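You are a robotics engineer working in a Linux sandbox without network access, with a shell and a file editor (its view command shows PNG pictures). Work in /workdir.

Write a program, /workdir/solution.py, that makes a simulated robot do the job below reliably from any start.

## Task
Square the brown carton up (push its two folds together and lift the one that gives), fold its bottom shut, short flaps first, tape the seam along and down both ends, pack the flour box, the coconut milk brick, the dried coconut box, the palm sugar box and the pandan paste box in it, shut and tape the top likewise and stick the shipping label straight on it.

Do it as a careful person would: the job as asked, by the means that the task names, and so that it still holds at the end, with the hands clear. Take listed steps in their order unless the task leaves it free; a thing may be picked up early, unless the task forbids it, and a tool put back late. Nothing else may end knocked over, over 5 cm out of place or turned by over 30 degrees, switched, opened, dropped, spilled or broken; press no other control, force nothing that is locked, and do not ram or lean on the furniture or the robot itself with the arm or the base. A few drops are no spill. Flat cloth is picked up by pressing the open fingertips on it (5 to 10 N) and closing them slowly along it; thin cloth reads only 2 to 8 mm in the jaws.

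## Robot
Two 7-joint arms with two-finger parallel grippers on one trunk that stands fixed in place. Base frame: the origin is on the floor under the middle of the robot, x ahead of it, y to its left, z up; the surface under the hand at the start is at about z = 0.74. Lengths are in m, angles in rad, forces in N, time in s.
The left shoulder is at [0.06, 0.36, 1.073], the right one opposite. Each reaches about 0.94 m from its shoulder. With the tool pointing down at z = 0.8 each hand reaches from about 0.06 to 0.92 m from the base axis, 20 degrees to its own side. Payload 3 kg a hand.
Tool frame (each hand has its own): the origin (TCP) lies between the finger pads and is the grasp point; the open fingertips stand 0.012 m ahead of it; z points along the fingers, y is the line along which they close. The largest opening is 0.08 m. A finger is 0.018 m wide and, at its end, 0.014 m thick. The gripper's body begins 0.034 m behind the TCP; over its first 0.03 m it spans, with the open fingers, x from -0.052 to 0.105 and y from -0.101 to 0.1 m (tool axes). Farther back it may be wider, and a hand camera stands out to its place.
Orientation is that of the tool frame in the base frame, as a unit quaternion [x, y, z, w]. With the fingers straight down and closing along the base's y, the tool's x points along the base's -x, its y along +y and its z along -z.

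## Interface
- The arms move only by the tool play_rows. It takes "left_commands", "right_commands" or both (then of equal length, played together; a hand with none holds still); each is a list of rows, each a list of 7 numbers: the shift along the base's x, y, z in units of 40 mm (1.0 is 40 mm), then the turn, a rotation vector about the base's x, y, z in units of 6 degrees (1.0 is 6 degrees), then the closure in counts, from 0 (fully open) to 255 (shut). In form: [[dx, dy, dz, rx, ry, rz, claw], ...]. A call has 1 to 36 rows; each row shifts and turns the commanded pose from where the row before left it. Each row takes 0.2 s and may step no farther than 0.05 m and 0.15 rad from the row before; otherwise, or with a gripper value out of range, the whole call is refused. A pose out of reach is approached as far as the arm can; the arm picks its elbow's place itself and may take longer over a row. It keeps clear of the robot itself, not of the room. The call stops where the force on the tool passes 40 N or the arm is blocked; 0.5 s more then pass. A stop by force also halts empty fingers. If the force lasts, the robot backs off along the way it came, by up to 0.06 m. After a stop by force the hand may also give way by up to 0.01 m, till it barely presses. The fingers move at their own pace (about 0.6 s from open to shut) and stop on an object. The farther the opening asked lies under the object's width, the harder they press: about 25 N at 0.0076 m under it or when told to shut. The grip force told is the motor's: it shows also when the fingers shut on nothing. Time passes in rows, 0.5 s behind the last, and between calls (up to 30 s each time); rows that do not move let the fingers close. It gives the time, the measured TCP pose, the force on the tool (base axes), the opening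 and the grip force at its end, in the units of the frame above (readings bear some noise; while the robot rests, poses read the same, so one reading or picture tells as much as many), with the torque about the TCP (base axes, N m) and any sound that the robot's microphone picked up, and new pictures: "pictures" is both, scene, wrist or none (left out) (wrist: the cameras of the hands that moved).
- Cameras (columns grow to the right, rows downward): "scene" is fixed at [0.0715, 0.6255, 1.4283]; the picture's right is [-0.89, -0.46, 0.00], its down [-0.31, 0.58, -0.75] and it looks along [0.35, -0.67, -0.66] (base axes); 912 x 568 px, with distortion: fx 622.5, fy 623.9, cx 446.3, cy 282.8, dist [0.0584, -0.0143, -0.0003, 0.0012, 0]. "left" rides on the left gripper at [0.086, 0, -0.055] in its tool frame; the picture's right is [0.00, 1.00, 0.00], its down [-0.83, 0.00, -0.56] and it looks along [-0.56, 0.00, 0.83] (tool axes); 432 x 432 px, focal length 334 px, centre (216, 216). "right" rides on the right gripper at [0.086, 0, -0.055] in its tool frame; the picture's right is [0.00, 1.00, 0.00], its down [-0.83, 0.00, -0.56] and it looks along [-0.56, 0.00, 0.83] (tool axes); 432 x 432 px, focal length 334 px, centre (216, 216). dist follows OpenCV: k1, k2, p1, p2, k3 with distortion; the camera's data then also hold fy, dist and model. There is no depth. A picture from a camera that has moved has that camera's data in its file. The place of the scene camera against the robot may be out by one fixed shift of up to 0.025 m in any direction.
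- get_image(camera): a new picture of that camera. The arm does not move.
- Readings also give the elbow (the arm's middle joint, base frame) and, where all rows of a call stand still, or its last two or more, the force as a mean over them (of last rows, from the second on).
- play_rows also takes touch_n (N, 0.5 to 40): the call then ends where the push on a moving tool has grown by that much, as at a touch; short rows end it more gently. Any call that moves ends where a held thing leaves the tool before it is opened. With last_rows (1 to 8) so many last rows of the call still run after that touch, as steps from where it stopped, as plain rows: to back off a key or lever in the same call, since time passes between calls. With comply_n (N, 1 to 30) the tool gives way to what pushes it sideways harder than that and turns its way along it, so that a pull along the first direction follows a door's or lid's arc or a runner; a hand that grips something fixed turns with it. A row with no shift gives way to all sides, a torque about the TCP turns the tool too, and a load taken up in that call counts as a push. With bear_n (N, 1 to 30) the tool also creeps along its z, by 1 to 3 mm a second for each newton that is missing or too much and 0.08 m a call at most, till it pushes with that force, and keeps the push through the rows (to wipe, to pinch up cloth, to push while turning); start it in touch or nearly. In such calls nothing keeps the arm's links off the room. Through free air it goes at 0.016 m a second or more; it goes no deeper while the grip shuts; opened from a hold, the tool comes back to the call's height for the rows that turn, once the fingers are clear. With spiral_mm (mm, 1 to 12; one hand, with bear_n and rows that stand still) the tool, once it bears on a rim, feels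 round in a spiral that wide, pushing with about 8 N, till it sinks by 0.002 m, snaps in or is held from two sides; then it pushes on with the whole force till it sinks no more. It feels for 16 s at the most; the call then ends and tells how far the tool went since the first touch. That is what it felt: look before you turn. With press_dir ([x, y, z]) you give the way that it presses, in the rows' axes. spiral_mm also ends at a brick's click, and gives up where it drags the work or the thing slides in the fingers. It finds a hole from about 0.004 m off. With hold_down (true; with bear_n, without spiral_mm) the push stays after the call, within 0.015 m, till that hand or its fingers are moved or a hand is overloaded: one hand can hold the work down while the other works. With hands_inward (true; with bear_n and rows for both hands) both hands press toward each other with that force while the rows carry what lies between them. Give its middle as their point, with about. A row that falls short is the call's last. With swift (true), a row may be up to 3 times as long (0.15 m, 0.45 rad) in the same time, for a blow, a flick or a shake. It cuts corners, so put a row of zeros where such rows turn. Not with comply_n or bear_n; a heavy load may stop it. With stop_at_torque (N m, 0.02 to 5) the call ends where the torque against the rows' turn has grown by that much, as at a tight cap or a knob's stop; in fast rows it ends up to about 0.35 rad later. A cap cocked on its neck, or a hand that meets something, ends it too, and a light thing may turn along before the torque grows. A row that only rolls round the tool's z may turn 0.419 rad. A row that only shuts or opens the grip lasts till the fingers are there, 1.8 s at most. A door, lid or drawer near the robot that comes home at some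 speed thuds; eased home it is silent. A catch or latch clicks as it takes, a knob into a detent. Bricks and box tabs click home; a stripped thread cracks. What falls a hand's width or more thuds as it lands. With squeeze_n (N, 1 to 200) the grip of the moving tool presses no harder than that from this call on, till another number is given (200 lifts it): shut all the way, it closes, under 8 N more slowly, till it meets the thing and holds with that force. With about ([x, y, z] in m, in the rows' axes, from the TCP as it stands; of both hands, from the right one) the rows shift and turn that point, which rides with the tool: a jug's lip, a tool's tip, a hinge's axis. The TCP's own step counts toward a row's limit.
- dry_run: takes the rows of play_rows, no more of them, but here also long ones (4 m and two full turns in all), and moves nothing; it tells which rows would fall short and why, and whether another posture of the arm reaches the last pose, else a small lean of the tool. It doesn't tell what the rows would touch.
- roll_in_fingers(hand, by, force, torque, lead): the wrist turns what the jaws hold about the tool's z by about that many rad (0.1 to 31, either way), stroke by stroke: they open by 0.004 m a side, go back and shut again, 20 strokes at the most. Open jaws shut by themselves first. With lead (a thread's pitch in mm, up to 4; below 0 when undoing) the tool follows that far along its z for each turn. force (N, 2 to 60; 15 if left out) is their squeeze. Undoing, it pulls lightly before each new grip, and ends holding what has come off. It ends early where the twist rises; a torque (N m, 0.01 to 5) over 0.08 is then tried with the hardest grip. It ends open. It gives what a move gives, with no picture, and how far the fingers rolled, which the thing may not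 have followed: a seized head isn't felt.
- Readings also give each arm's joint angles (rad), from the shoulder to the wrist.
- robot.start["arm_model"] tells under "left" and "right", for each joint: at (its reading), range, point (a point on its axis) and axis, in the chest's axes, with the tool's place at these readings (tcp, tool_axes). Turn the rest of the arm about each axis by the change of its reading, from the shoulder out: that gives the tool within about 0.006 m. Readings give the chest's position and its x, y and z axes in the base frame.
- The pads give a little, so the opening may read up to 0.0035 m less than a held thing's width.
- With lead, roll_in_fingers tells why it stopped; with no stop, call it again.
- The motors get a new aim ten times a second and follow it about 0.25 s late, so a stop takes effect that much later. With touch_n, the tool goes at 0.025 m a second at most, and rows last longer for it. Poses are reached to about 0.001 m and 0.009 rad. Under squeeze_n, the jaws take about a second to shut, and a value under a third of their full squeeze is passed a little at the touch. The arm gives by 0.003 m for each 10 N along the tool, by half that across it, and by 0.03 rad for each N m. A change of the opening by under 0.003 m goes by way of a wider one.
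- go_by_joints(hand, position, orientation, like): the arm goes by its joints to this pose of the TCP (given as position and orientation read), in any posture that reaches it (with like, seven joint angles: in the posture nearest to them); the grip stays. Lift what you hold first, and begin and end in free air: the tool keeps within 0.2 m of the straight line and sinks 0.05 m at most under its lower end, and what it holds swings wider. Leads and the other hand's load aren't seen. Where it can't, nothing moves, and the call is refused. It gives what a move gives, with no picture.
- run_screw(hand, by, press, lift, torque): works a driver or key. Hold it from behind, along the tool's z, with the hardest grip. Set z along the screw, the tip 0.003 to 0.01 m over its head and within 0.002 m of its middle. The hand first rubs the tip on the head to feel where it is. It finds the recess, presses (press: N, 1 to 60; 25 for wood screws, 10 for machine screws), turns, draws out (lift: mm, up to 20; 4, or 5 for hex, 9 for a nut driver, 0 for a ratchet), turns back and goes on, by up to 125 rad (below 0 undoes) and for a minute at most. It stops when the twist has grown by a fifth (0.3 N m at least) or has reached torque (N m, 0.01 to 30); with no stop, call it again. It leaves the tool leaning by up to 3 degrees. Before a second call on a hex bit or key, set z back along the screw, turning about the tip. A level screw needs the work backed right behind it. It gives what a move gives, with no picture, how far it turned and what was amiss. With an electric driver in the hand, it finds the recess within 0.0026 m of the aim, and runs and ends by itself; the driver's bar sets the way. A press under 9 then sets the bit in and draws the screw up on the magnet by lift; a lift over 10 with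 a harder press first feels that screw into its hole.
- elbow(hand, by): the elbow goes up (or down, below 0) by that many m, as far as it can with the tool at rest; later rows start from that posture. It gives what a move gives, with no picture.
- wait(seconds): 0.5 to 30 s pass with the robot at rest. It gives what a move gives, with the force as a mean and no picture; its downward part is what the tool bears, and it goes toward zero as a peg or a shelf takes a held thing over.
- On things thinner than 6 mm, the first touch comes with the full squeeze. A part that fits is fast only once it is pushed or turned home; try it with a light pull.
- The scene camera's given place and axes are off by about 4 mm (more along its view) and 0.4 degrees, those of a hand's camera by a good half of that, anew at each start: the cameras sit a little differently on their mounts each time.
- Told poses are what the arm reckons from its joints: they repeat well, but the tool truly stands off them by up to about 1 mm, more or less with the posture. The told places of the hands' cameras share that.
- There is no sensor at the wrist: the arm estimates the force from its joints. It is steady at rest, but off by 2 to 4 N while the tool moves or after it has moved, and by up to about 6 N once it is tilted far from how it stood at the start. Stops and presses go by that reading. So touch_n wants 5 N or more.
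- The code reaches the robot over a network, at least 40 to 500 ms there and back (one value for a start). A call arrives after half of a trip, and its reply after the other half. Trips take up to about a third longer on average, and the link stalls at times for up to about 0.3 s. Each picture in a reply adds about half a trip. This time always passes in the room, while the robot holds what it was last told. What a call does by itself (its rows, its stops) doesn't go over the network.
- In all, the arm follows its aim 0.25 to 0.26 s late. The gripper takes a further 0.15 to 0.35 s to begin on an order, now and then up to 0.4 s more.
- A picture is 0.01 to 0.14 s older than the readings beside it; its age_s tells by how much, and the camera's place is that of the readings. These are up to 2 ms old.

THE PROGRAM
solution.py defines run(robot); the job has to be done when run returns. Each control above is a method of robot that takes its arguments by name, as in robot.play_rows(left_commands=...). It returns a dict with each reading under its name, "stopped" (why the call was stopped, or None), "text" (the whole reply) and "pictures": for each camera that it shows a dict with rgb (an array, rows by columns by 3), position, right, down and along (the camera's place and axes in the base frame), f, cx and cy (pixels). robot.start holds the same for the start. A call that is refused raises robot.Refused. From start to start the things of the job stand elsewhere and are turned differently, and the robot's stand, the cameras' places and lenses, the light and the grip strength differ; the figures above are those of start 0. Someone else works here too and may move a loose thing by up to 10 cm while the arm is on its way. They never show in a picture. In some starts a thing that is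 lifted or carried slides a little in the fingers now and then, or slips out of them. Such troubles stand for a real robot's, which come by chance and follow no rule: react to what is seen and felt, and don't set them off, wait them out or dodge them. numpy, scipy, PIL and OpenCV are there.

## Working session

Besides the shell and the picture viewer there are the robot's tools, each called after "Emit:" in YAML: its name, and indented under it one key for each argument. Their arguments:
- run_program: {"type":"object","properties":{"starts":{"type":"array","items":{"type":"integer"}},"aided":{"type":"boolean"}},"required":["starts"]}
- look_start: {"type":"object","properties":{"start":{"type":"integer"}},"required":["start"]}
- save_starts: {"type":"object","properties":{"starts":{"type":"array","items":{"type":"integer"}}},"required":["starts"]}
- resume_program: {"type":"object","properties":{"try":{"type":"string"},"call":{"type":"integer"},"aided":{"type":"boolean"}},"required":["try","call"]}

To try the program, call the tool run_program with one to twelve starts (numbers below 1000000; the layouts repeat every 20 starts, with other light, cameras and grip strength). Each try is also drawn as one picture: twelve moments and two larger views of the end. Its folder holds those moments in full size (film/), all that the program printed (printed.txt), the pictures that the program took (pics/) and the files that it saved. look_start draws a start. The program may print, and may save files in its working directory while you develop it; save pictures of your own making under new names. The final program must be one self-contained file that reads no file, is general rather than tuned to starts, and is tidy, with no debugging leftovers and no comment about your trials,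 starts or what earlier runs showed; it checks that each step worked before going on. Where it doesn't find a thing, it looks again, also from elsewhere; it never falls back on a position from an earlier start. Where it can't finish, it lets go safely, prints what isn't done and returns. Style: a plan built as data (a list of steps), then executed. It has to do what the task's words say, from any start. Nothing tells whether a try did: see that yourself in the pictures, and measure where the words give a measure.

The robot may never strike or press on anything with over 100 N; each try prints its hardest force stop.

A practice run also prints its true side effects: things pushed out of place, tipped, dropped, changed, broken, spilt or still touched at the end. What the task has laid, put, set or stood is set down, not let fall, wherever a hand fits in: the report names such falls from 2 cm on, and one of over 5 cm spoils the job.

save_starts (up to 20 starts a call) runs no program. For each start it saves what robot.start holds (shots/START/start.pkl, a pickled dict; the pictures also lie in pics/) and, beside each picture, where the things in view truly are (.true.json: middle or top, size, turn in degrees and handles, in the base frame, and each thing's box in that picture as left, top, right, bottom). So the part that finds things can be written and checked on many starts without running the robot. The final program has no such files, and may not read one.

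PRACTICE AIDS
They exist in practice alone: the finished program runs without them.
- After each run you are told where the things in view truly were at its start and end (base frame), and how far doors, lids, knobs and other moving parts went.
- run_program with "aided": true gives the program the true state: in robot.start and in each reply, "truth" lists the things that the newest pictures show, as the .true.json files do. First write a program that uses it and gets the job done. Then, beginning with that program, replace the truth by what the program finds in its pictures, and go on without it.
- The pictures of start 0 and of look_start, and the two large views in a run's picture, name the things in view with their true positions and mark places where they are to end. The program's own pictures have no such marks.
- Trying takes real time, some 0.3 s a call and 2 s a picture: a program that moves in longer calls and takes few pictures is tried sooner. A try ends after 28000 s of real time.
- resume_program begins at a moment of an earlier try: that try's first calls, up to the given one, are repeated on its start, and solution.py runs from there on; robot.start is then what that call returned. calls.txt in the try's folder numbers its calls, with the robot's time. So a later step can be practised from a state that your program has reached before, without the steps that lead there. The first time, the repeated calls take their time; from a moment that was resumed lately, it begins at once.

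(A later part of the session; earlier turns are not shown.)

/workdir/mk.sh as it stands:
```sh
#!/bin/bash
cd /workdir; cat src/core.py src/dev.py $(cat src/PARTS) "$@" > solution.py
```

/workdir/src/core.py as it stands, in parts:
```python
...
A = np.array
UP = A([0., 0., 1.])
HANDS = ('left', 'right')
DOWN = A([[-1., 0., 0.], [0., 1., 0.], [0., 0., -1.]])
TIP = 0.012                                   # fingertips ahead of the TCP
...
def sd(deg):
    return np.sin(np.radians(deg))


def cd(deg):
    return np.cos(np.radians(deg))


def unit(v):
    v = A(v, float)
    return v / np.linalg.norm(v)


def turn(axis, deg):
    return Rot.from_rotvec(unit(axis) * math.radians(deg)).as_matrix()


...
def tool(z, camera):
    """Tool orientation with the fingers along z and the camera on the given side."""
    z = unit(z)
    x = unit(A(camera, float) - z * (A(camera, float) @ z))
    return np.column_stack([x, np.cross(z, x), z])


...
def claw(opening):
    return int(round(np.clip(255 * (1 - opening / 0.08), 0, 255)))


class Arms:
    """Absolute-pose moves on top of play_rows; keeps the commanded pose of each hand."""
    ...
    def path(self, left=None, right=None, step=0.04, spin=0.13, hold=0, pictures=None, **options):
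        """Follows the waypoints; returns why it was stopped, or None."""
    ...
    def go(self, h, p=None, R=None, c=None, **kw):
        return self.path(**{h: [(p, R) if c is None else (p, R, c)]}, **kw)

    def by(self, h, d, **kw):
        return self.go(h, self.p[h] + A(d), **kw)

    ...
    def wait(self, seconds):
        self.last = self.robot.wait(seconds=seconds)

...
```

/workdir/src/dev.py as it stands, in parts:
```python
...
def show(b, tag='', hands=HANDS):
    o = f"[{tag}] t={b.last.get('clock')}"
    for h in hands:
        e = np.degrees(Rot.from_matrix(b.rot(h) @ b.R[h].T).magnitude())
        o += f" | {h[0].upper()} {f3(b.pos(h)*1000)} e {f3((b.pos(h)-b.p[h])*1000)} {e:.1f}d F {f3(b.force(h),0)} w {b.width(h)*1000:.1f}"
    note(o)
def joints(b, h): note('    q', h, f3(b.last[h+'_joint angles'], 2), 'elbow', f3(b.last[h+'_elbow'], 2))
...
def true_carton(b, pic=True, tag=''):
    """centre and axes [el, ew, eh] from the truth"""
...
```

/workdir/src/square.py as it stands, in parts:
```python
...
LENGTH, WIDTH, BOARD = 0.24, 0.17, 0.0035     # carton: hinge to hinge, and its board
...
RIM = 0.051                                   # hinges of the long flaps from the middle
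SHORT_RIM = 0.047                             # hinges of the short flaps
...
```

Emit:
resume_program:
  try: "runs/021_start4"
  call: 58
  aided: true

```text
start 4: the program ran to its end; ended at 288 s after 18 calls; force stops 4, the hardest at 50 N; side effects: kit carton back bottom is still touched; kit carton front bottom is still touched; picture: runs/022_start4/film.png
truly, at the start (base frame, m): brown carton middle [0.518, -0.103, 0.742], turned -90.0 degrees; flour box middle [0.556, 0.106, 0.76], turned 20.0 degrees; brown carton inside top [0.473, -0.103, 0.828], turned -90.0 degrees; coconut milk brick middle [0.492, 0.274, 0.758], turned -14.0 degrees; dried coconut box middle [0.75, 0.028, 0.759], turned -112.0 degrees; palm sugar box middle [0.741, -0.165, 0.757], turned 2.0 degrees; pandan paste box middle [0.663, 0.21, 0.757], turned -151.0 degrees; shipping label middle [0.79, 0.185, 0.815], turned -59.0 degrees; wooden pusher middle [0.603, 0.325, 0.781], turned -90.0 degrees; brown carton back top flap middle [0.612, -0.273, 0.752], turned to 0.0 degrees (shut 90.0, open 0.0); brown carton front top flap middle [0.612, -0.103, 0.742], turned to 0.0 degrees (shut 90.0, open 0.0); brown carton back wall middle [0.518, -0.273, 0.752], turned to 178.0 degrees (shut 90.0, open 0.0); brown carton left top flap middle [0.608, -0.068, 0.749], turned to 0.0 degrees (shut 90.0, open 0.0); crank handle middle [0.49, 0.376, 0.753], turned 0.0 degrees; carton leaflet middle [0.932, -0.185, 0.873], turned -90.0 degrees; brown carton left wall middle [0.518, -0.068, 0.749], turned to 2.0 degrees (shut 90.0, open 0.0)
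truly, at the end (base frame, m): brown carton middle [0.383, -0.192, 0.872], turned -89.0 degrees; flour box middle [0.582, 0.085, 0.76], turned 44.0 degrees; brown carton inside top [0.469, -0.191, 0.919], turned -89.0 degrees; coconut milk brick middle [0.492, 0.274, 0.758], turned -14.0 degrees; dried coconut box middle [0.75, 0.028, 0.759], turned -112.0 degrees; palm sugar box middle [0.741, -0.165, 0.757], turned 2.0 degrees; pandan paste box middle [0.663, 0.21, 0.757], turned -151.0 degrees; shipping label middle [0.79, 0.185, 0.815], turned -59.0 degrees; brown carton back bottom flap middle [0.553, -0.191, 0.97], turned to 2.4 degrees (shut 90.0, open 0.0); brown carton back wall middle [0.557, -0.191, 0.876], turned to 90.1 degrees (shut 90.0, open 0.0); brown carton left bottom flap middle [0.467, -0.103, 0.949], turned to 50.3 degrees (shut 90.0, open 0.0); brown carton front bottom flap middle [0.384, -0.192, 0.966], turned to 3.5 degrees (shut 90.0, open 0.0); brown carton right bottom flap middle [0.469, -0.28, 0.949], turned to 50.0 degrees (shut 90.0, open 0.0); brown carton left wall middle [0.469, -0.07, 0.874], turned to 89.9 degrees (shut 90.0, open 0.0); brown carton right wall middle [0.472, -0.313, 0.874], turned to 89.9 degrees (shut 90.0, open 0.0); brown carton back top flap middle [0.56, -0.191, 0.783], turned to -0.9 degrees (shut 90.0, open 0.0)
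truly, parts that move: brown carton back top flap turns from 90 (shut) to 0 (open) degrees: 0 at the start, -0.9 to 0.4 on the way, -0.9 at the end; brown carton front top flap turns from 90 (shut) to 0 (open) degrees: 0 at the start, 0 to 2.3 on the way, 1.3 at the end; brown carton back wall turns from 90 (shut) to 0 (open) degrees: 178 at the start, 90.1 to 178 on the way, 90.1 at the end; brown carton left top flap turns from 90 (shut) to 0 (open) degrees: 0 at the start, 0 to 0 on the way, -0 at the end; brown carton left wall turns from 90 (shut) to 0 (open) degrees: 2 at the start, 2 to 89.9 on the way, 89.9 at the end; brown carton right bottom flap turns from 90 (shut) to 0 (open) degrees: 0 at the start, 0 to 85.5 on the way, 50 at the end; brown carton left bottom flap turns from 90 (shut) to 0 (open) degrees: -0 at the start, -0 to 85.8 on the way, 50.3 at the end; brown carton right wall turns from 90 (shut) to 0 (open) degrees: 89.5 at the start, 88.9 to 89.9 on the way, 89.9 at the end
```

```bash
cd /workdir; ./lg 200
```

```text
    C 518 -191 876 yaw -89.5 eh 0.00 0.00 -1.00 res 1 bW=91 lW=89 rW=89 bB=0 lB=50 rB=50 fB=0 lT=-0 rT=0
SHORT ['left hand out of reach, approached as far as the arm can: row 13 (row 13: the arm would meet the other arm; short by 0.015 m and 0.122 rad)']
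SHORT ['left hand out of reach, approached as far as the arm can: row 1 (row 1: the arm would meet the other arm; short by 0.027 m and 0.087 rad)']
[] t=264.9 | L 416 -156 1075 e 0 0 0 0.0d F 1 -0 -0 w 40.0 | R 636 -200 1044 e 0 0 0 0.0d F -1 2 -1 w 39.6
    q left -1.21 -0.11 2.20 2.12 -0.43 0.57 1.13 elbow 0.09 0.26 1.38
    q right 0.46 0.47 -0.29 1.45 0.20 1.67 0.14 elbow 0.26 -0.29 1.32
    C 518 -191 876 yaw -89.5 eh -0.00 0.00 -1.00 res 1 bW=91 lW=89 rW=89 bB=0 lB=50 rB=50 fB=0 lT=-0 rT=0 fT=1
STOPPED stopped in row 20 (left hand): the force on the tool passed its limit at 45 N (the readings are from after the stop)
[] t=270.5 | L 426 -177 1025 e 0 0 0 0.0d F -1 -2 8 w 44.9 | R 617 -200 1004 e 0 0 0 0.0d F -0 1 -1 w 39.6
    C 516 -191 876 yaw -89.2 eh -0.00 -0.00 -1.00 res 1 bW=90 lW=90 rW=90 bB=2 lB=50 rB=50 fB=2 rT=0 fT=2
STOPPED stopped in row 6 (left hand): the force on the tool passed its limit at 50 N (the readings are from after the stop)
[] t=273.2 | L 427 -180 1026 e 0 0 0 0.0d F -1 -3 8 w 42.6 | R 612 -200 1001 e 0 0 0 0.0d F -0 -0 -1 w 39.6
    C 513 -192 877 yaw -89.9 eh -0.00 -0.00 -1.00 res 1 bW=90 lW=90 rW=90 bB=2 lB=50 rB=50 fB=3 rT=0 fT=2
STOPPED stopped in row 5 (left hand): the force on the tool passed its limit at 48 N (the readings are from after the stop)
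[] t=275.8 | L 430 -181 1027 e 0 0 0 0.0d F -1 -3 7 w 43.2 | R 611 -201 1001 e 0 0 0 0.0d F 0 -1 -2 w 39.6
    C 512 -192 876 yaw -89.9 eh 0.00 -0.00 -1.00 res 1 bW=90 lW=90 rW=90 bB=3 lB=50 rB=50 fB=3 bT=0 fT=2
STOPPED stopped in row 5 (left hand): the force on the tool passed its limit at 46 N (the readings are from after the stop)
[] t=278.4 | L 431 -182 1024 e 0 0 0 0.0d F -0 -1 2 w 57.7 | R 610 -202 1000 e 0 0 0 0.0d F 0 0 -1 w 39.6
    C 510 -194 876 yaw -90.0 eh 0.00 -0.00 -1.00 res 1 bW=90 lW=90 rW=90 bB=2 lB=50 rB=50 fB=1 bT=0 fT=2
[] t=284.4 | L 467 -183 961 e -1 -2 5 0.7d F -2 -2 8 w 39.6 | R 568 -200 955 e -0 1 -1 0.4d F 4 -1 -0 w 39.6
    C 469 -191 875 yaw -89.4 eh 0.03 -0.00 -1.00 res 1 bW=90 lW=90 rW=90 bB=2 lB=50 rB=50 fB=4 bT=-1 fT=1
[] t=287.2 | L 465 -185 953 e -3 -3 11 1.9d F -4 -0 19 w 39.6 | R 570 -200 944 e 2 1 2 0.1d F 7 -0 3 w 39.6
    C 470 -191 874 yaw -89.5 eh 0.02 0.00 -1.00 res 1 bW=90 lW=90 rW=90 bB=2 lB=50 rB=50 fB=4 bT=-1 fT=1
```

```bash
cd /workdir
cat > exp/c5.py <<'E'
def run(robot):
    b = Arms(robot)
    c, R = true_carton(b); u = unit(R[:, 0] * [1, 1, 0]); w = np.cross(UP, u)
    hinge = c + UP * SHORT_RIM
    def hands(inward, height, g):
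        out = {}
        for h, s in (('left', -1), ('right', 1)):
            Rt = tool(-s * u * cd(g) - UP * sd(g), -UP)
            tip = hinge + s * u * (LENGTH / 2 - inward) + UP * height
            out[h] = (tip - Rt @ A([0.009, 0, TIP]), Rt, claw(0.03))
        return out
    def move(states, **kw):
        q = [hands(*s) for s in states]; b.path(**{h: [x[h] for x in q] for h in HANDS}, **kw)
    move([(0.028, 0.04, 25), (0.028, 0.0035, 25)], step=0.006)
    for st in ((0.028, -0.005, 27), (0.026, -0.010, 32), (0.024, -0.014, 37)):
        move([st], step=0.003, hold=2); show(b, st); true_carton(b)
    b.wait(15)
    move([(0.025, 0.01, 30), (0.0, 0.06, 25)], step=0.01, hold=2); true_carton(b, tag='rest')
    b.path(**{h: [(b.p[h] + s*u*0.10 + UP*0.12, None)] for h, s in (('left', -1), ('right', 1))})
    c, R = true_carton(b); hinge = c + UP * SHORT_RIM
    Rt = tool(-UP, -w); at = hinge + w * 0.026 + UP * (TIP + BOARD)
    b.go('right', at + UP * 0.13, Rt, 0); joints(b, 'right')
    for d in (0.04, 0.0, -0.03, -0.045, -0.055):
        b.go('right', at + UP * d, step=0.008, hold=2, pictures='wrist'); show(b, d, ['right']); true_carton(b)
    b.wait(15)
    b.go('right', at + UP * 0.13, step=0.015, hold=2); true_carton(b, tag='rest')
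E
./mk.sh exp/c5.py
```

```text
(no output)
```

Emit:
resume_program:
  try: "runs/021_start4"
  call: 58
  aided: true

```text
start 4: the program ran to its end; ended at 328 s after 27 calls; force stops 0; side effects: none; picture: runs/023_start4/film.png
truly, at the start (base frame, m): brown carton middle [0.518, -0.103, 0.742], turned -90.0 degrees; flour box middle [0.556, 0.106, 0.76], turned 20.0 degrees; brown carton inside top [0.473, -0.103, 0.828], turned -90.0 degrees; coconut milk brick middle [0.492, 0.274, 0.758], turned -14.0 degrees; dried coconut box middle [0.75, 0.028, 0.759], turned -112.0 degrees; palm sugar box middle [0.741, -0.165, 0.757], turned 2.0 degrees; pandan paste box middle [0.663, 0.21, 0.757], turned -151.0 degrees; shipping label middle [0.79, 0.185, 0.815], turned -59.0 degrees; wooden pusher middle [0.603, 0.325, 0.781], turned -90.0 degrees; brown carton back top flap middle [0.612, -0.273, 0.752], turned to 0.0 degrees (shut 90.0, open 0.0); brown carton front top flap middle [0.612, -0.103, 0.742], turned to 0.0 degrees (shut 90.0, open 0.0); brown carton back wall middle [0.518, -0.273, 0.752], turned to 178.0 degrees (shut 90.0, open 0.0); brown carton left top flap middle [0.608, -0.068, 0.749], turned to 0.0 degrees (shut 90.0, open 0.0); crank handle middle [0.49, 0.376, 0.753], turned 0.0 degrees; carton leaflet middle [0.932, -0.185, 0.873], turned -90.0 degrees; brown carton left wall middle [0.518, -0.068, 0.749], turned to 2.0 degrees (shut 90.0, open 0.0)
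truly, at the end (base frame, m): brown carton middle [0.43, -0.191, 0.876], turned -89.0 degrees; flour box middle [0.582, 0.085, 0.76], turned 44.0 degrees; brown carton inside top [0.517, -0.189, 0.921], turned -89.0 degrees; coconut milk brick middle [0.492, 0.274, 0.758], turned -14.0 degrees; dried coconut box middle [0.75, 0.028, 0.759], turned -112.0 degrees; palm sugar box middle [0.741, -0.165, 0.757], turned 2.0 degrees; pandan paste box middle [0.663, 0.21, 0.757], turned -151.0 degrees; shipping label middle [0.79, 0.185, 0.815], turned -59.0 degrees; brown carton back bottom flap middle [0.604, -0.191, 0.97], turned to 0.0 degrees (shut 90.0, open 0.0); brown carton front bottom flap middle [0.43, -0.191, 0.97], turned to 0.1 degrees (shut 90.0, open 0.0); brown carton left bottom flap middle [0.515, -0.111, 0.932], turned to 77.7 degrees (shut 90.0, open 0.0); brown carton right bottom flap middle [0.519, -0.271, 0.933], turned to 76.9 degrees (shut 90.0, open 0.0); brown carton back wall middle [0.604, -0.191, 0.876], turned to 91.2 degrees (shut 90.0, open 0.0); brown carton left wall middle [0.515, -0.069, 0.876], turned to 88.8 degrees (shut 90.0, open 0.0); brown carton right wall middle [0.52, -0.313, 0.876], turned to 88.8 degrees (shut 90.0, open 0.0); brown carton back top flap middle [0.604, -0.191, 0.783], turned to 0.6 degrees (shut 90.0, open 0.0)
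truly, parts that move: brown carton back top flap turns from 90 (shut) to 0 (open) degrees: 0 at the start, 0 to 0.8 on the way, 0.6 at the end; brown carton front top flap turns from 90 (shut) to 0 (open) degrees: 0 at the start, 0 to 1 on the way, 1 at the end; brown carton back wall turns from 90 (shut) to 0 (open) degrees: 178 at the start, 90.9 to 178 on the way, 91.2 at the end; brown carton left top flap turns from 90 (shut) to 0 (open) degrees: 0 at the start, 0 to 0 on the way, -0 at the end; brown carton left wall turns from 90 (shut) to 0 (open) degrees: 2 at the start, 2 to 89.1 on the way, 88.8 at the end; brown carton right bottom flap turns from 90 (shut) to 0 (open) degrees: 50.3 at the start, 50.3 to 127 on the way, 76.9 at the end; brown carton left bottom flap turns from 90 (shut) to 0 (open) degrees: 50.5 at the start, 50.5 to 128.3 on the way, 77.7 at the end; brown carton right wall turns from 90 (shut) to 0 (open) degrees: 88.9 at the start, 88.8 to 89.1 on the way, 88.8 at the end
```

```bash
cd /workdir; ./lg 200 | sed -E 's/ [blrf]W=[0-9]+//g'; tail -3 runs/023*/calls.txt
```

```text
    C 518 -191 876 yaw -89.6 eh -0.00 0.00 -1.00 res 1 bB=0 lB=50 rB=50 fB=0 lT=-0 fT=1
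[(0.028, -0.005, 27)] t=259.4 | L 518 -92 934 e 1 -0 2 0.8d F 3 -3 6 w 29.9 | R 520 -289 933 e 1 0 2 0.2d F -1 -3 6 w 29.7
    C 518 -191 876 yaw -89.5 eh -0.00 0.00 -1.00 res 1 bB=0 lB=99 rB=99 fB=0 lT=-0 fT=1
[(0.026, -0.01, 32)] t=261.8 | L 518 -93 930 e 0 -1 3 0.5d F 0 -4 8 w 30.1 | R 520 -289 929 e 1 1 2 0.4d F -1 0 6 w 29.7
    C 518 -191 876 yaw -89.5 eh -0.00 -0.00 -1.00 res 1 bB=0 lB=108 rB=109 fB=0 bT=1 lT=-0 rT=0 fT=1
[(0.024, -0.014, 37)] t=264.3 | L 518 -92 926 e 0 -1 2 0.4d F 1 -2 5 w 29.9 | R 520 -290 926 e 1 1 2 0.3d F 1 0 4 w 29.4
    C 518 -191 876 yaw -89.3 eh -0.00 0.00 -1.00 res 1 bB=0 lB=117 rB=117 fB=0 lT=-0 rT=0 fT=1
   rest C 518 -191 876 yaw -89.3 eh -0.00 0.00 -1.00 res 1 bB=0 lB=71 rB=70 fB=0 lT=-0 rT=0 fT=1
    C 518 -191 876 yaw -89.4 eh -0.00 0.00 -1.00 res 1 bB=0 lB=71 rB=70 fB=0 lT=-0 fT=1
    q right 0.38 -0.10 -0.04 2.19 -0.01 1.05 0.34 elbow 0.11 -0.34 1.39
[0.04] t=294.8 | R 544 -189 978 e 0 1 -0 0.1d F 0 1 1 w 80.0
    C 518 -191 876 yaw -89.4 eh 0.00 -0.00 -1.00 res 1 bB=0 lB=71 rB=70 fB=0 bT=0
[0.0] t=298.0 | R 544 -190 939 e 0 1 0 0.1d F -1 1 0 w 80.0
    C 518 -191 876 yaw -89.4 eh 0.00 -0.00 -1.00 res 1 bB=0 lB=89 rB=89 fB=0 bT=0
[-0.03] t=301.1 | R 545 -189 910 e 1 1 2 0.0d F 1 0 4 w 80.0
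    C 518 -191 876 yaw -89.4 eh 0.00 -0.00 -1.00 res 1 bB=0 lB=112 rB=111 fB=0 bT=1
[-0.045] t=303.8 | R 545 -190 896 e 1 1 3 0.0d F -1 0 4 w 80.0
    C 518 -191 876 yaw -89.4 eh 0.00 -0.00 -1.00 res 1 bB=0 lB=122 rB=121 fB=0 bT=1
[-0.055] t=306.4 | R 545 -189 886 e 1 1 2 0.0d F -0 -0 3 w 79.8
    C 518 -191 876 yaw -89.4 eh 0.00 -0.00 -1.00 res 1 bB=0 lB=128 rB=127 fB=0 bT=1
   rest C 517 -191 876 yaw -89.5 eh -0.00 -0.00 -1.00 res 1 bB=0 lB=78 rB=77 fB=0 bT=1 fT=1
83 323.2 s wait
84 327.1 s play_rows
85 327.6 s get_image
```

```bash
cd /workdir
cat > src/fold.py <<'E'


def tuck_short_flaps(b, rim, u):
    """Both hands fold the short flaps in from the ends, well past level. rim: middle of the opening."""
    hinge = rim - UP * (RIM - SHORT_RIM)

    def move(states, **kw):
        paths = {h: [] for h in HANDS}
        for inward, height, slope in states:
            for h, s in (('left', -1), ('right', 1)):
                R = tool(-s * u * cd(slope) - UP * sd(slope), -UP)
                tip = hinge + s * u * (LENGTH / 2 - inward) + UP * height
                paths[h].append((tip - R @ A([0.009, 0, TIP]), R, claw(0.03)))
        return b.path(**paths, **kw)

    move([(-0.06, 0.10, 25), (-0.02, 0.05, 25)])
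    move([(0.012, 0.046, 25), (0.028, 0.032, 25), (0.028, 0.0035, 25)], step=0.006)
    move([(0.028, -0.005, 27), (0.026, -0.010, 32), (0.024, -0.014, 37)], step=0.003)
    b.wait(8)
    move([(0.025, 0.01, 30), (0.0, 0.06, 25)], step=0.01)
    move([(-0.06, 0.14, 40)])


def long_flap_poses(rim, u, side, azimuth, lean, along=0.):
    """Poses in which shut fingers push a long flap (side -1 near, +1 far) to the given angles."""
    w = np.cross(UP, u) * side
    ahead = turn(UP, azimuth) @ -w
    R = tool(ahead * sd(lean) - UP * cd(lean), -ahead)

    def pose(angle, clear=0.):
        radius = np.interp(angle, [20, 70], [0.068, 0.042])
        up, out = UP * cd(angle) - w * sd(angle), w * cd(angle) + UP * sd(angle)
        corners = [R @ A([x, y, TIP]) for x in (-0.008, 0.008) for y in (-0.014, 0.014)]
        point = rim + w * WIDTH / 2 + u * along + up * radius + out * (BOARD + clear)
        return point - R @ A([0, 0, TIP]) + out * (R[:, 2] @ out * TIP - min(q @ out for q in corners)), R, 255
    return pose


def close_long_flaps(b, rim, u):
    w = np.cross(UP, u)
    R = tool(-UP, w)
    hold = rim + w * 0.04 + UP * (TIP - 0.004)
    b.go('right', hold + UP * 0.14, turn(UP, -90) @ DOWN, 0); b.go('right', None, R); joints(b, 'right')
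    b.go('right', hold + UP * 0.04, step=0.02)
    b.go('right', hold, step=0.008, hold=1); show(b, 'straddle'); true_carton(b)
    near = long_flap_poses(rim, u, -1, -20, 45)
    b.path(left=[(near(0, 0.05)[0] + UP * 0.08, *near(0)[1:]), near(0, 0.015)]); show(b, 'near'); joints(b, 'left')
    for aa in ((0, 10, 20, 30), (40, 50, 60, 70, 80, 88)):
        b.path(left=[near(a) for a in aa], step=0.008, hold=1); show(b, aa[-1]); true_carton(b)
    b.by('right', UP * 0.12, step=0.02); true_carton(b)
    far = long_flap_poses(rim, u, 1, 0, 30)
    b.path(right=[(far(0, 0.03)[0] + UP * 0.07, *far(0)[1:]), far(0, 0.015)]); show(b, 'far'); joints(b, 'right')
    for aa in ((0, 10, 20, 30), (40, 50, 60, 70, 80, 88)):
        b.path(right=[far(a) for a in aa], step=0.008, hold=1); show(b, aa[-1]); true_carton(b)
    b.wait(10)
    b.path(right=[far(a) for a in (75, 60, 45, 35)] + [(far(35, 0.03)[0] + UP * 0.1, None)], step=0.015)
    b.path(left=[near(a) for a in (75, 60, 45, 35)] + [(near(35, 0.03)[0] + UP * 0.08, None)], step=0.015)
    true_carton(b)
E
echo src/square.py src/fold.py > src/PARTS
cat > exp/c6.py <<'E'
def run(robot):
    b = Arms(robot)
    c, R = true_carton(b); u = unit(R[:, 0] * [1, 1, 0])
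    close_long_flaps(b, c + UP * RIM, u)
E
./mk.sh exp/c6.py
```

```text
(no output)
```

Emit:
resume_program:
  try: "runs/023_start4"
  call: 85
  aided: true

```text
start 4: the program crashed; ended at 346 s after 9 calls; force stops 0; side effects: kit carton back bottom is still touched; picture: runs/024_start4/film.png
truly, at the start (base frame, m): brown carton middle [0.518, -0.103, 0.742], turned -90.0 degrees; flour box middle [0.556, 0.106, 0.76], turned 20.0 degrees; brown carton inside top [0.473, -0.103, 0.828], turned -90.0 degrees; coconut milk brick middle [0.492, 0.274, 0.758], turned -14.0 degrees; dried coconut box middle [0.75, 0.028, 0.759], turned -112.0 degrees; palm sugar box middle [0.741, -0.165, 0.757], turned 2.0 degrees; pandan paste box middle [0.663, 0.21, 0.757], turned -151.0 degrees; shipping label middle [0.79, 0.185, 0.815], turned -59.0 degrees; wooden pusher middle [0.603, 0.325, 0.781], turned -90.0 degrees; brown carton back top flap middle [0.612, -0.273, 0.752], turned to 0.0 degrees (shut 90.0, open 0.0); brown carton front top flap middle [0.612, -0.103, 0.742], turned to 0.0 degrees (shut 90.0, open 0.0); brown carton back wall middle [0.518, -0.273, 0.752], turned to 178.0 degrees (shut 90.0, open 0.0); brown carton left top flap middle [0.608, -0.068, 0.749], turned to 0.0 degrees (shut 90.0, open 0.0); crank handle middle [0.49, 0.376, 0.753], turned 0.0 degrees; carton leaflet middle [0.932, -0.185, 0.873], turned -90.0 degrees; brown carton left wall middle [0.518, -0.068, 0.749], turned to 2.0 degrees (shut 90.0, open 0.0)
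truly, at the end (base frame, m): brown carton middle [0.431, -0.191, 0.877], turned -89.0 degrees; flour box middle [0.582, 0.085, 0.76], turned 44.0 degrees; brown carton inside top [0.518, -0.189, 0.921], turned -89.0 degrees; coconut milk brick middle [0.492, 0.274, 0.758], turned -14.0 degrees; dried coconut box middle [0.75, 0.028, 0.759], turned -112.0 degrees; palm sugar box middle [0.741, -0.165, 0.757], turned 2.0 degrees; pandan paste box middle [0.663, 0.21, 0.757], turned -151.0 degrees; shipping label middle [0.79, 0.185, 0.815], turned -59.0 degrees; brown carton back bottom flap middle [0.604, -0.191, 0.97], turned to 1.2 degrees (shut 90.0, open 0.0); brown carton right bottom flap middle [0.521, -0.271, 0.933], turned to 76.9 degrees (shut 90.0, open 0.0); brown carton left bottom flap middle [0.516, -0.111, 0.932], turned to 77.7 degrees (shut 90.0, open 0.0); brown carton back wall middle [0.605, -0.191, 0.876], turned to 91.2 degrees (shut 90.0, open 0.0); brown carton front bottom flap middle [0.431, -0.191, 0.97], turned to 0.1 degrees (shut 90.0, open 0.0); brown carton right wall middle [0.521, -0.313, 0.876], turned to 88.8 degrees (shut 90.0, open 0.0); brown carton left wall middle [0.516, -0.069, 0.876], turned to 88.8 degrees (shut 90.0, open 0.0); brown carton back top flap middle [0.604, -0.191, 0.783], turned to 1.2 degrees (shut 90.0, open 0.0)
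truly, parts that move: brown carton back top flap turns from 90 (shut) to 0 (open) degrees: 0 at the start, 0 to 1.2 on the way, 1.2 at the end; brown carton front top flap turns from 90 (shut) to 0 (open) degrees: 0 at the start, 0 to 1.1 on the way, 1 at the end; brown carton back wall turns from 90 (shut) to 0 (open) degrees: 178 at the start, 90.9 to 178 on the way, 91.2 at the end; brown carton left top flap turns from 90 (shut) to 0 (open) degrees: 0 at the start, 0 to 0 on the way, -0 at the end; brown carton left wall turns from 90 (shut) to 0 (open) degrees: 2 at the start, 2 to 89.1 on the way, 88.8 at the end; brown carton right bottom flap turns from 90 (shut) to 0 (open) degrees: 50.3 at the start, 50.3 to 127 on the way, 76.9 at the end; brown carton left bottom flap turns from 90 (shut) to 0 (open) degrees: 50.5 at the start, 50.5 to 128.3 on the way, 77.7 at the end; brown carton right wall turns from 90 (shut) to 0 (open) degrees: 88.9 at the start, 88.8 to 89.1 on the way, 88.8 at the end
Traceback (most recent call last):
  File "solution.py", line 365, in run
    close_long_flaps(b, c + UP * RIM, u)
    ~~~~~~~~~~~~~~~~^^^^^^^^^^^^^^^^^^^^
  File "solution.py", line 352, in close_long_flaps
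    b.path(left=[near(a) for a in aa], step=0.008, hold=1); show(b, aa[-1]); true_carton(b)
    ~~~~~~^^^^^^^^^^^^^^^^^^^^^^^^^^^^^^^^^^^^^^^^^^^^^^^^
  File "solution.py", line 133, in path
    self.last = self.robot.play_rows(**self._commands(chunk), **extra, **options)
                ~~~~~~~~~~~~~~~~~~~~^^^^^^^^^^^^^^^^^^^^^^^^^^^^^^^^^^^^^^^^^^^^^
Refused: row 1 steps farther than a row can; nothing moved
```

```bash
cd /workdir; sed -i 's/| cut/| sed -E "s, [blrf]W=(8[89]|9[012]),,g" | cut/' lg; cat lg; ./lg 200 | sed -E 's/ [blrf]W=[0-9]+//g'; tail -1 runs/024*/calls.txt
```

```text
#!/bin/bash
R=$(ls -d /workdir/runs/* | tail -1); cat $R/log.txt | sed 's/ [a-z]* \(bot\|top\)=-\?0.0//g; s/; the commanded pose.*//' | sed -E "s, [blrf]W=(8[89]|9[012]),,g" | cut -c1-${1:-200}; cat $R/printed.txt | tail -8
    C 517 -191 876 yaw -89.3 eh 0.00 -0.00 -1.00 res 1 bB=0 lB=78 rB=77 fB=0 bT=1
SHORT ['right hand out of reach, approached as far as the arm can: row 9 (row 9: joint 2, 7 at its end (1 is at the shoulder); short by 0.001 m and 0.122 rad)']
    q right -1.68 -1.73 1.01 2.01 1.47 2.14 2.08 elbow 0.17 -0.05 1.07
SHORT ['right hand out of reach, approached as far as the arm can: row 4 (row 4: joint 2, 7 at its end (1 is at the shoulder); short by 0.009 m and 0.017 rad)']
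SHORT ['right hand out of reach, approached as far as the arm can: row 8 (row 8: joint 2, 7 at its end (1 is at the shoulder); short by 0.008 m and 0.017 rad)']
[straddle] t=342.0 | L 516 36 1117 e -0 0 0 0.0d F 0 -1 -0 w 29.9 | R 558 -195 975 e 0 0 0 0.0d F -1 -3 22 w 80.0
    C 517 -191 876 yaw -89.3 eh 0.00 -0.00 -1.00 res 1 bB=0 lB=78 rB=77 fB=0 bT=1
SHORT ['left hand out of reach, approached as far as the arm can: row 2 (row 2: the arm would meet the other arm; short by 0.015 m and 0.07 rad)']
[near] t=344.0 | L 494 3 1112 e 0 0 0 0.0d F 2 -1 1 w 0.0 | R 558 -195 975 e -0 0 -0 0.2d F -1 -1 22 w 80.0
    q left -1.07 1.04 1.66 2.46 -0.75 0.13 -0.40 elbow 0.26 0.56 1.24
SHORT ['left hand out of reach, approached as far as the arm can: row 1 (row 1: the arm would meet the other arm; short by 0.008 m and 0.035 rad)']
    self.last = self.robot.play_rows(**self._commands(chunk), **extra, **options)
                ~~~~~~~~~~~~~~~~~~~~^^^^^^^^^^^^^^^^^^^^^^^^^^^^^^^^^^^^^^^^^^^^^
           ~~~~~~~~~~~~^^
Refused: row 1 steps farther than a row can; nothing moved
93 345.2 s play_rows
```

```bash
cd /workdir; ls; cat src/PARTS; cat mk.sh lg
```

```text
__pycache__
exp
geo.py
kin.py
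lg
mk.sh
mont.py
pics
runs
shots
solution.py
src
start0
tools.py
src/square.py src/fold.py
#!/bin/bash
cd /workdir; cat src/core.py src/dev.py $(cat src/PARTS) "$@" > solution.py
#!/bin/bash
R=$(ls -d /workdir/runs/* | tail -1); cat $R/log.txt | sed 's/ [a-z]* \(bot\|top\)=-\?0.0//g; s/; the commanded pose.*//' | sed -E "s, [blrf]W=(8[89]|9[012]),,g" | cut -c1-${1:-200}; cat $R/printed.txt | tail -8
```

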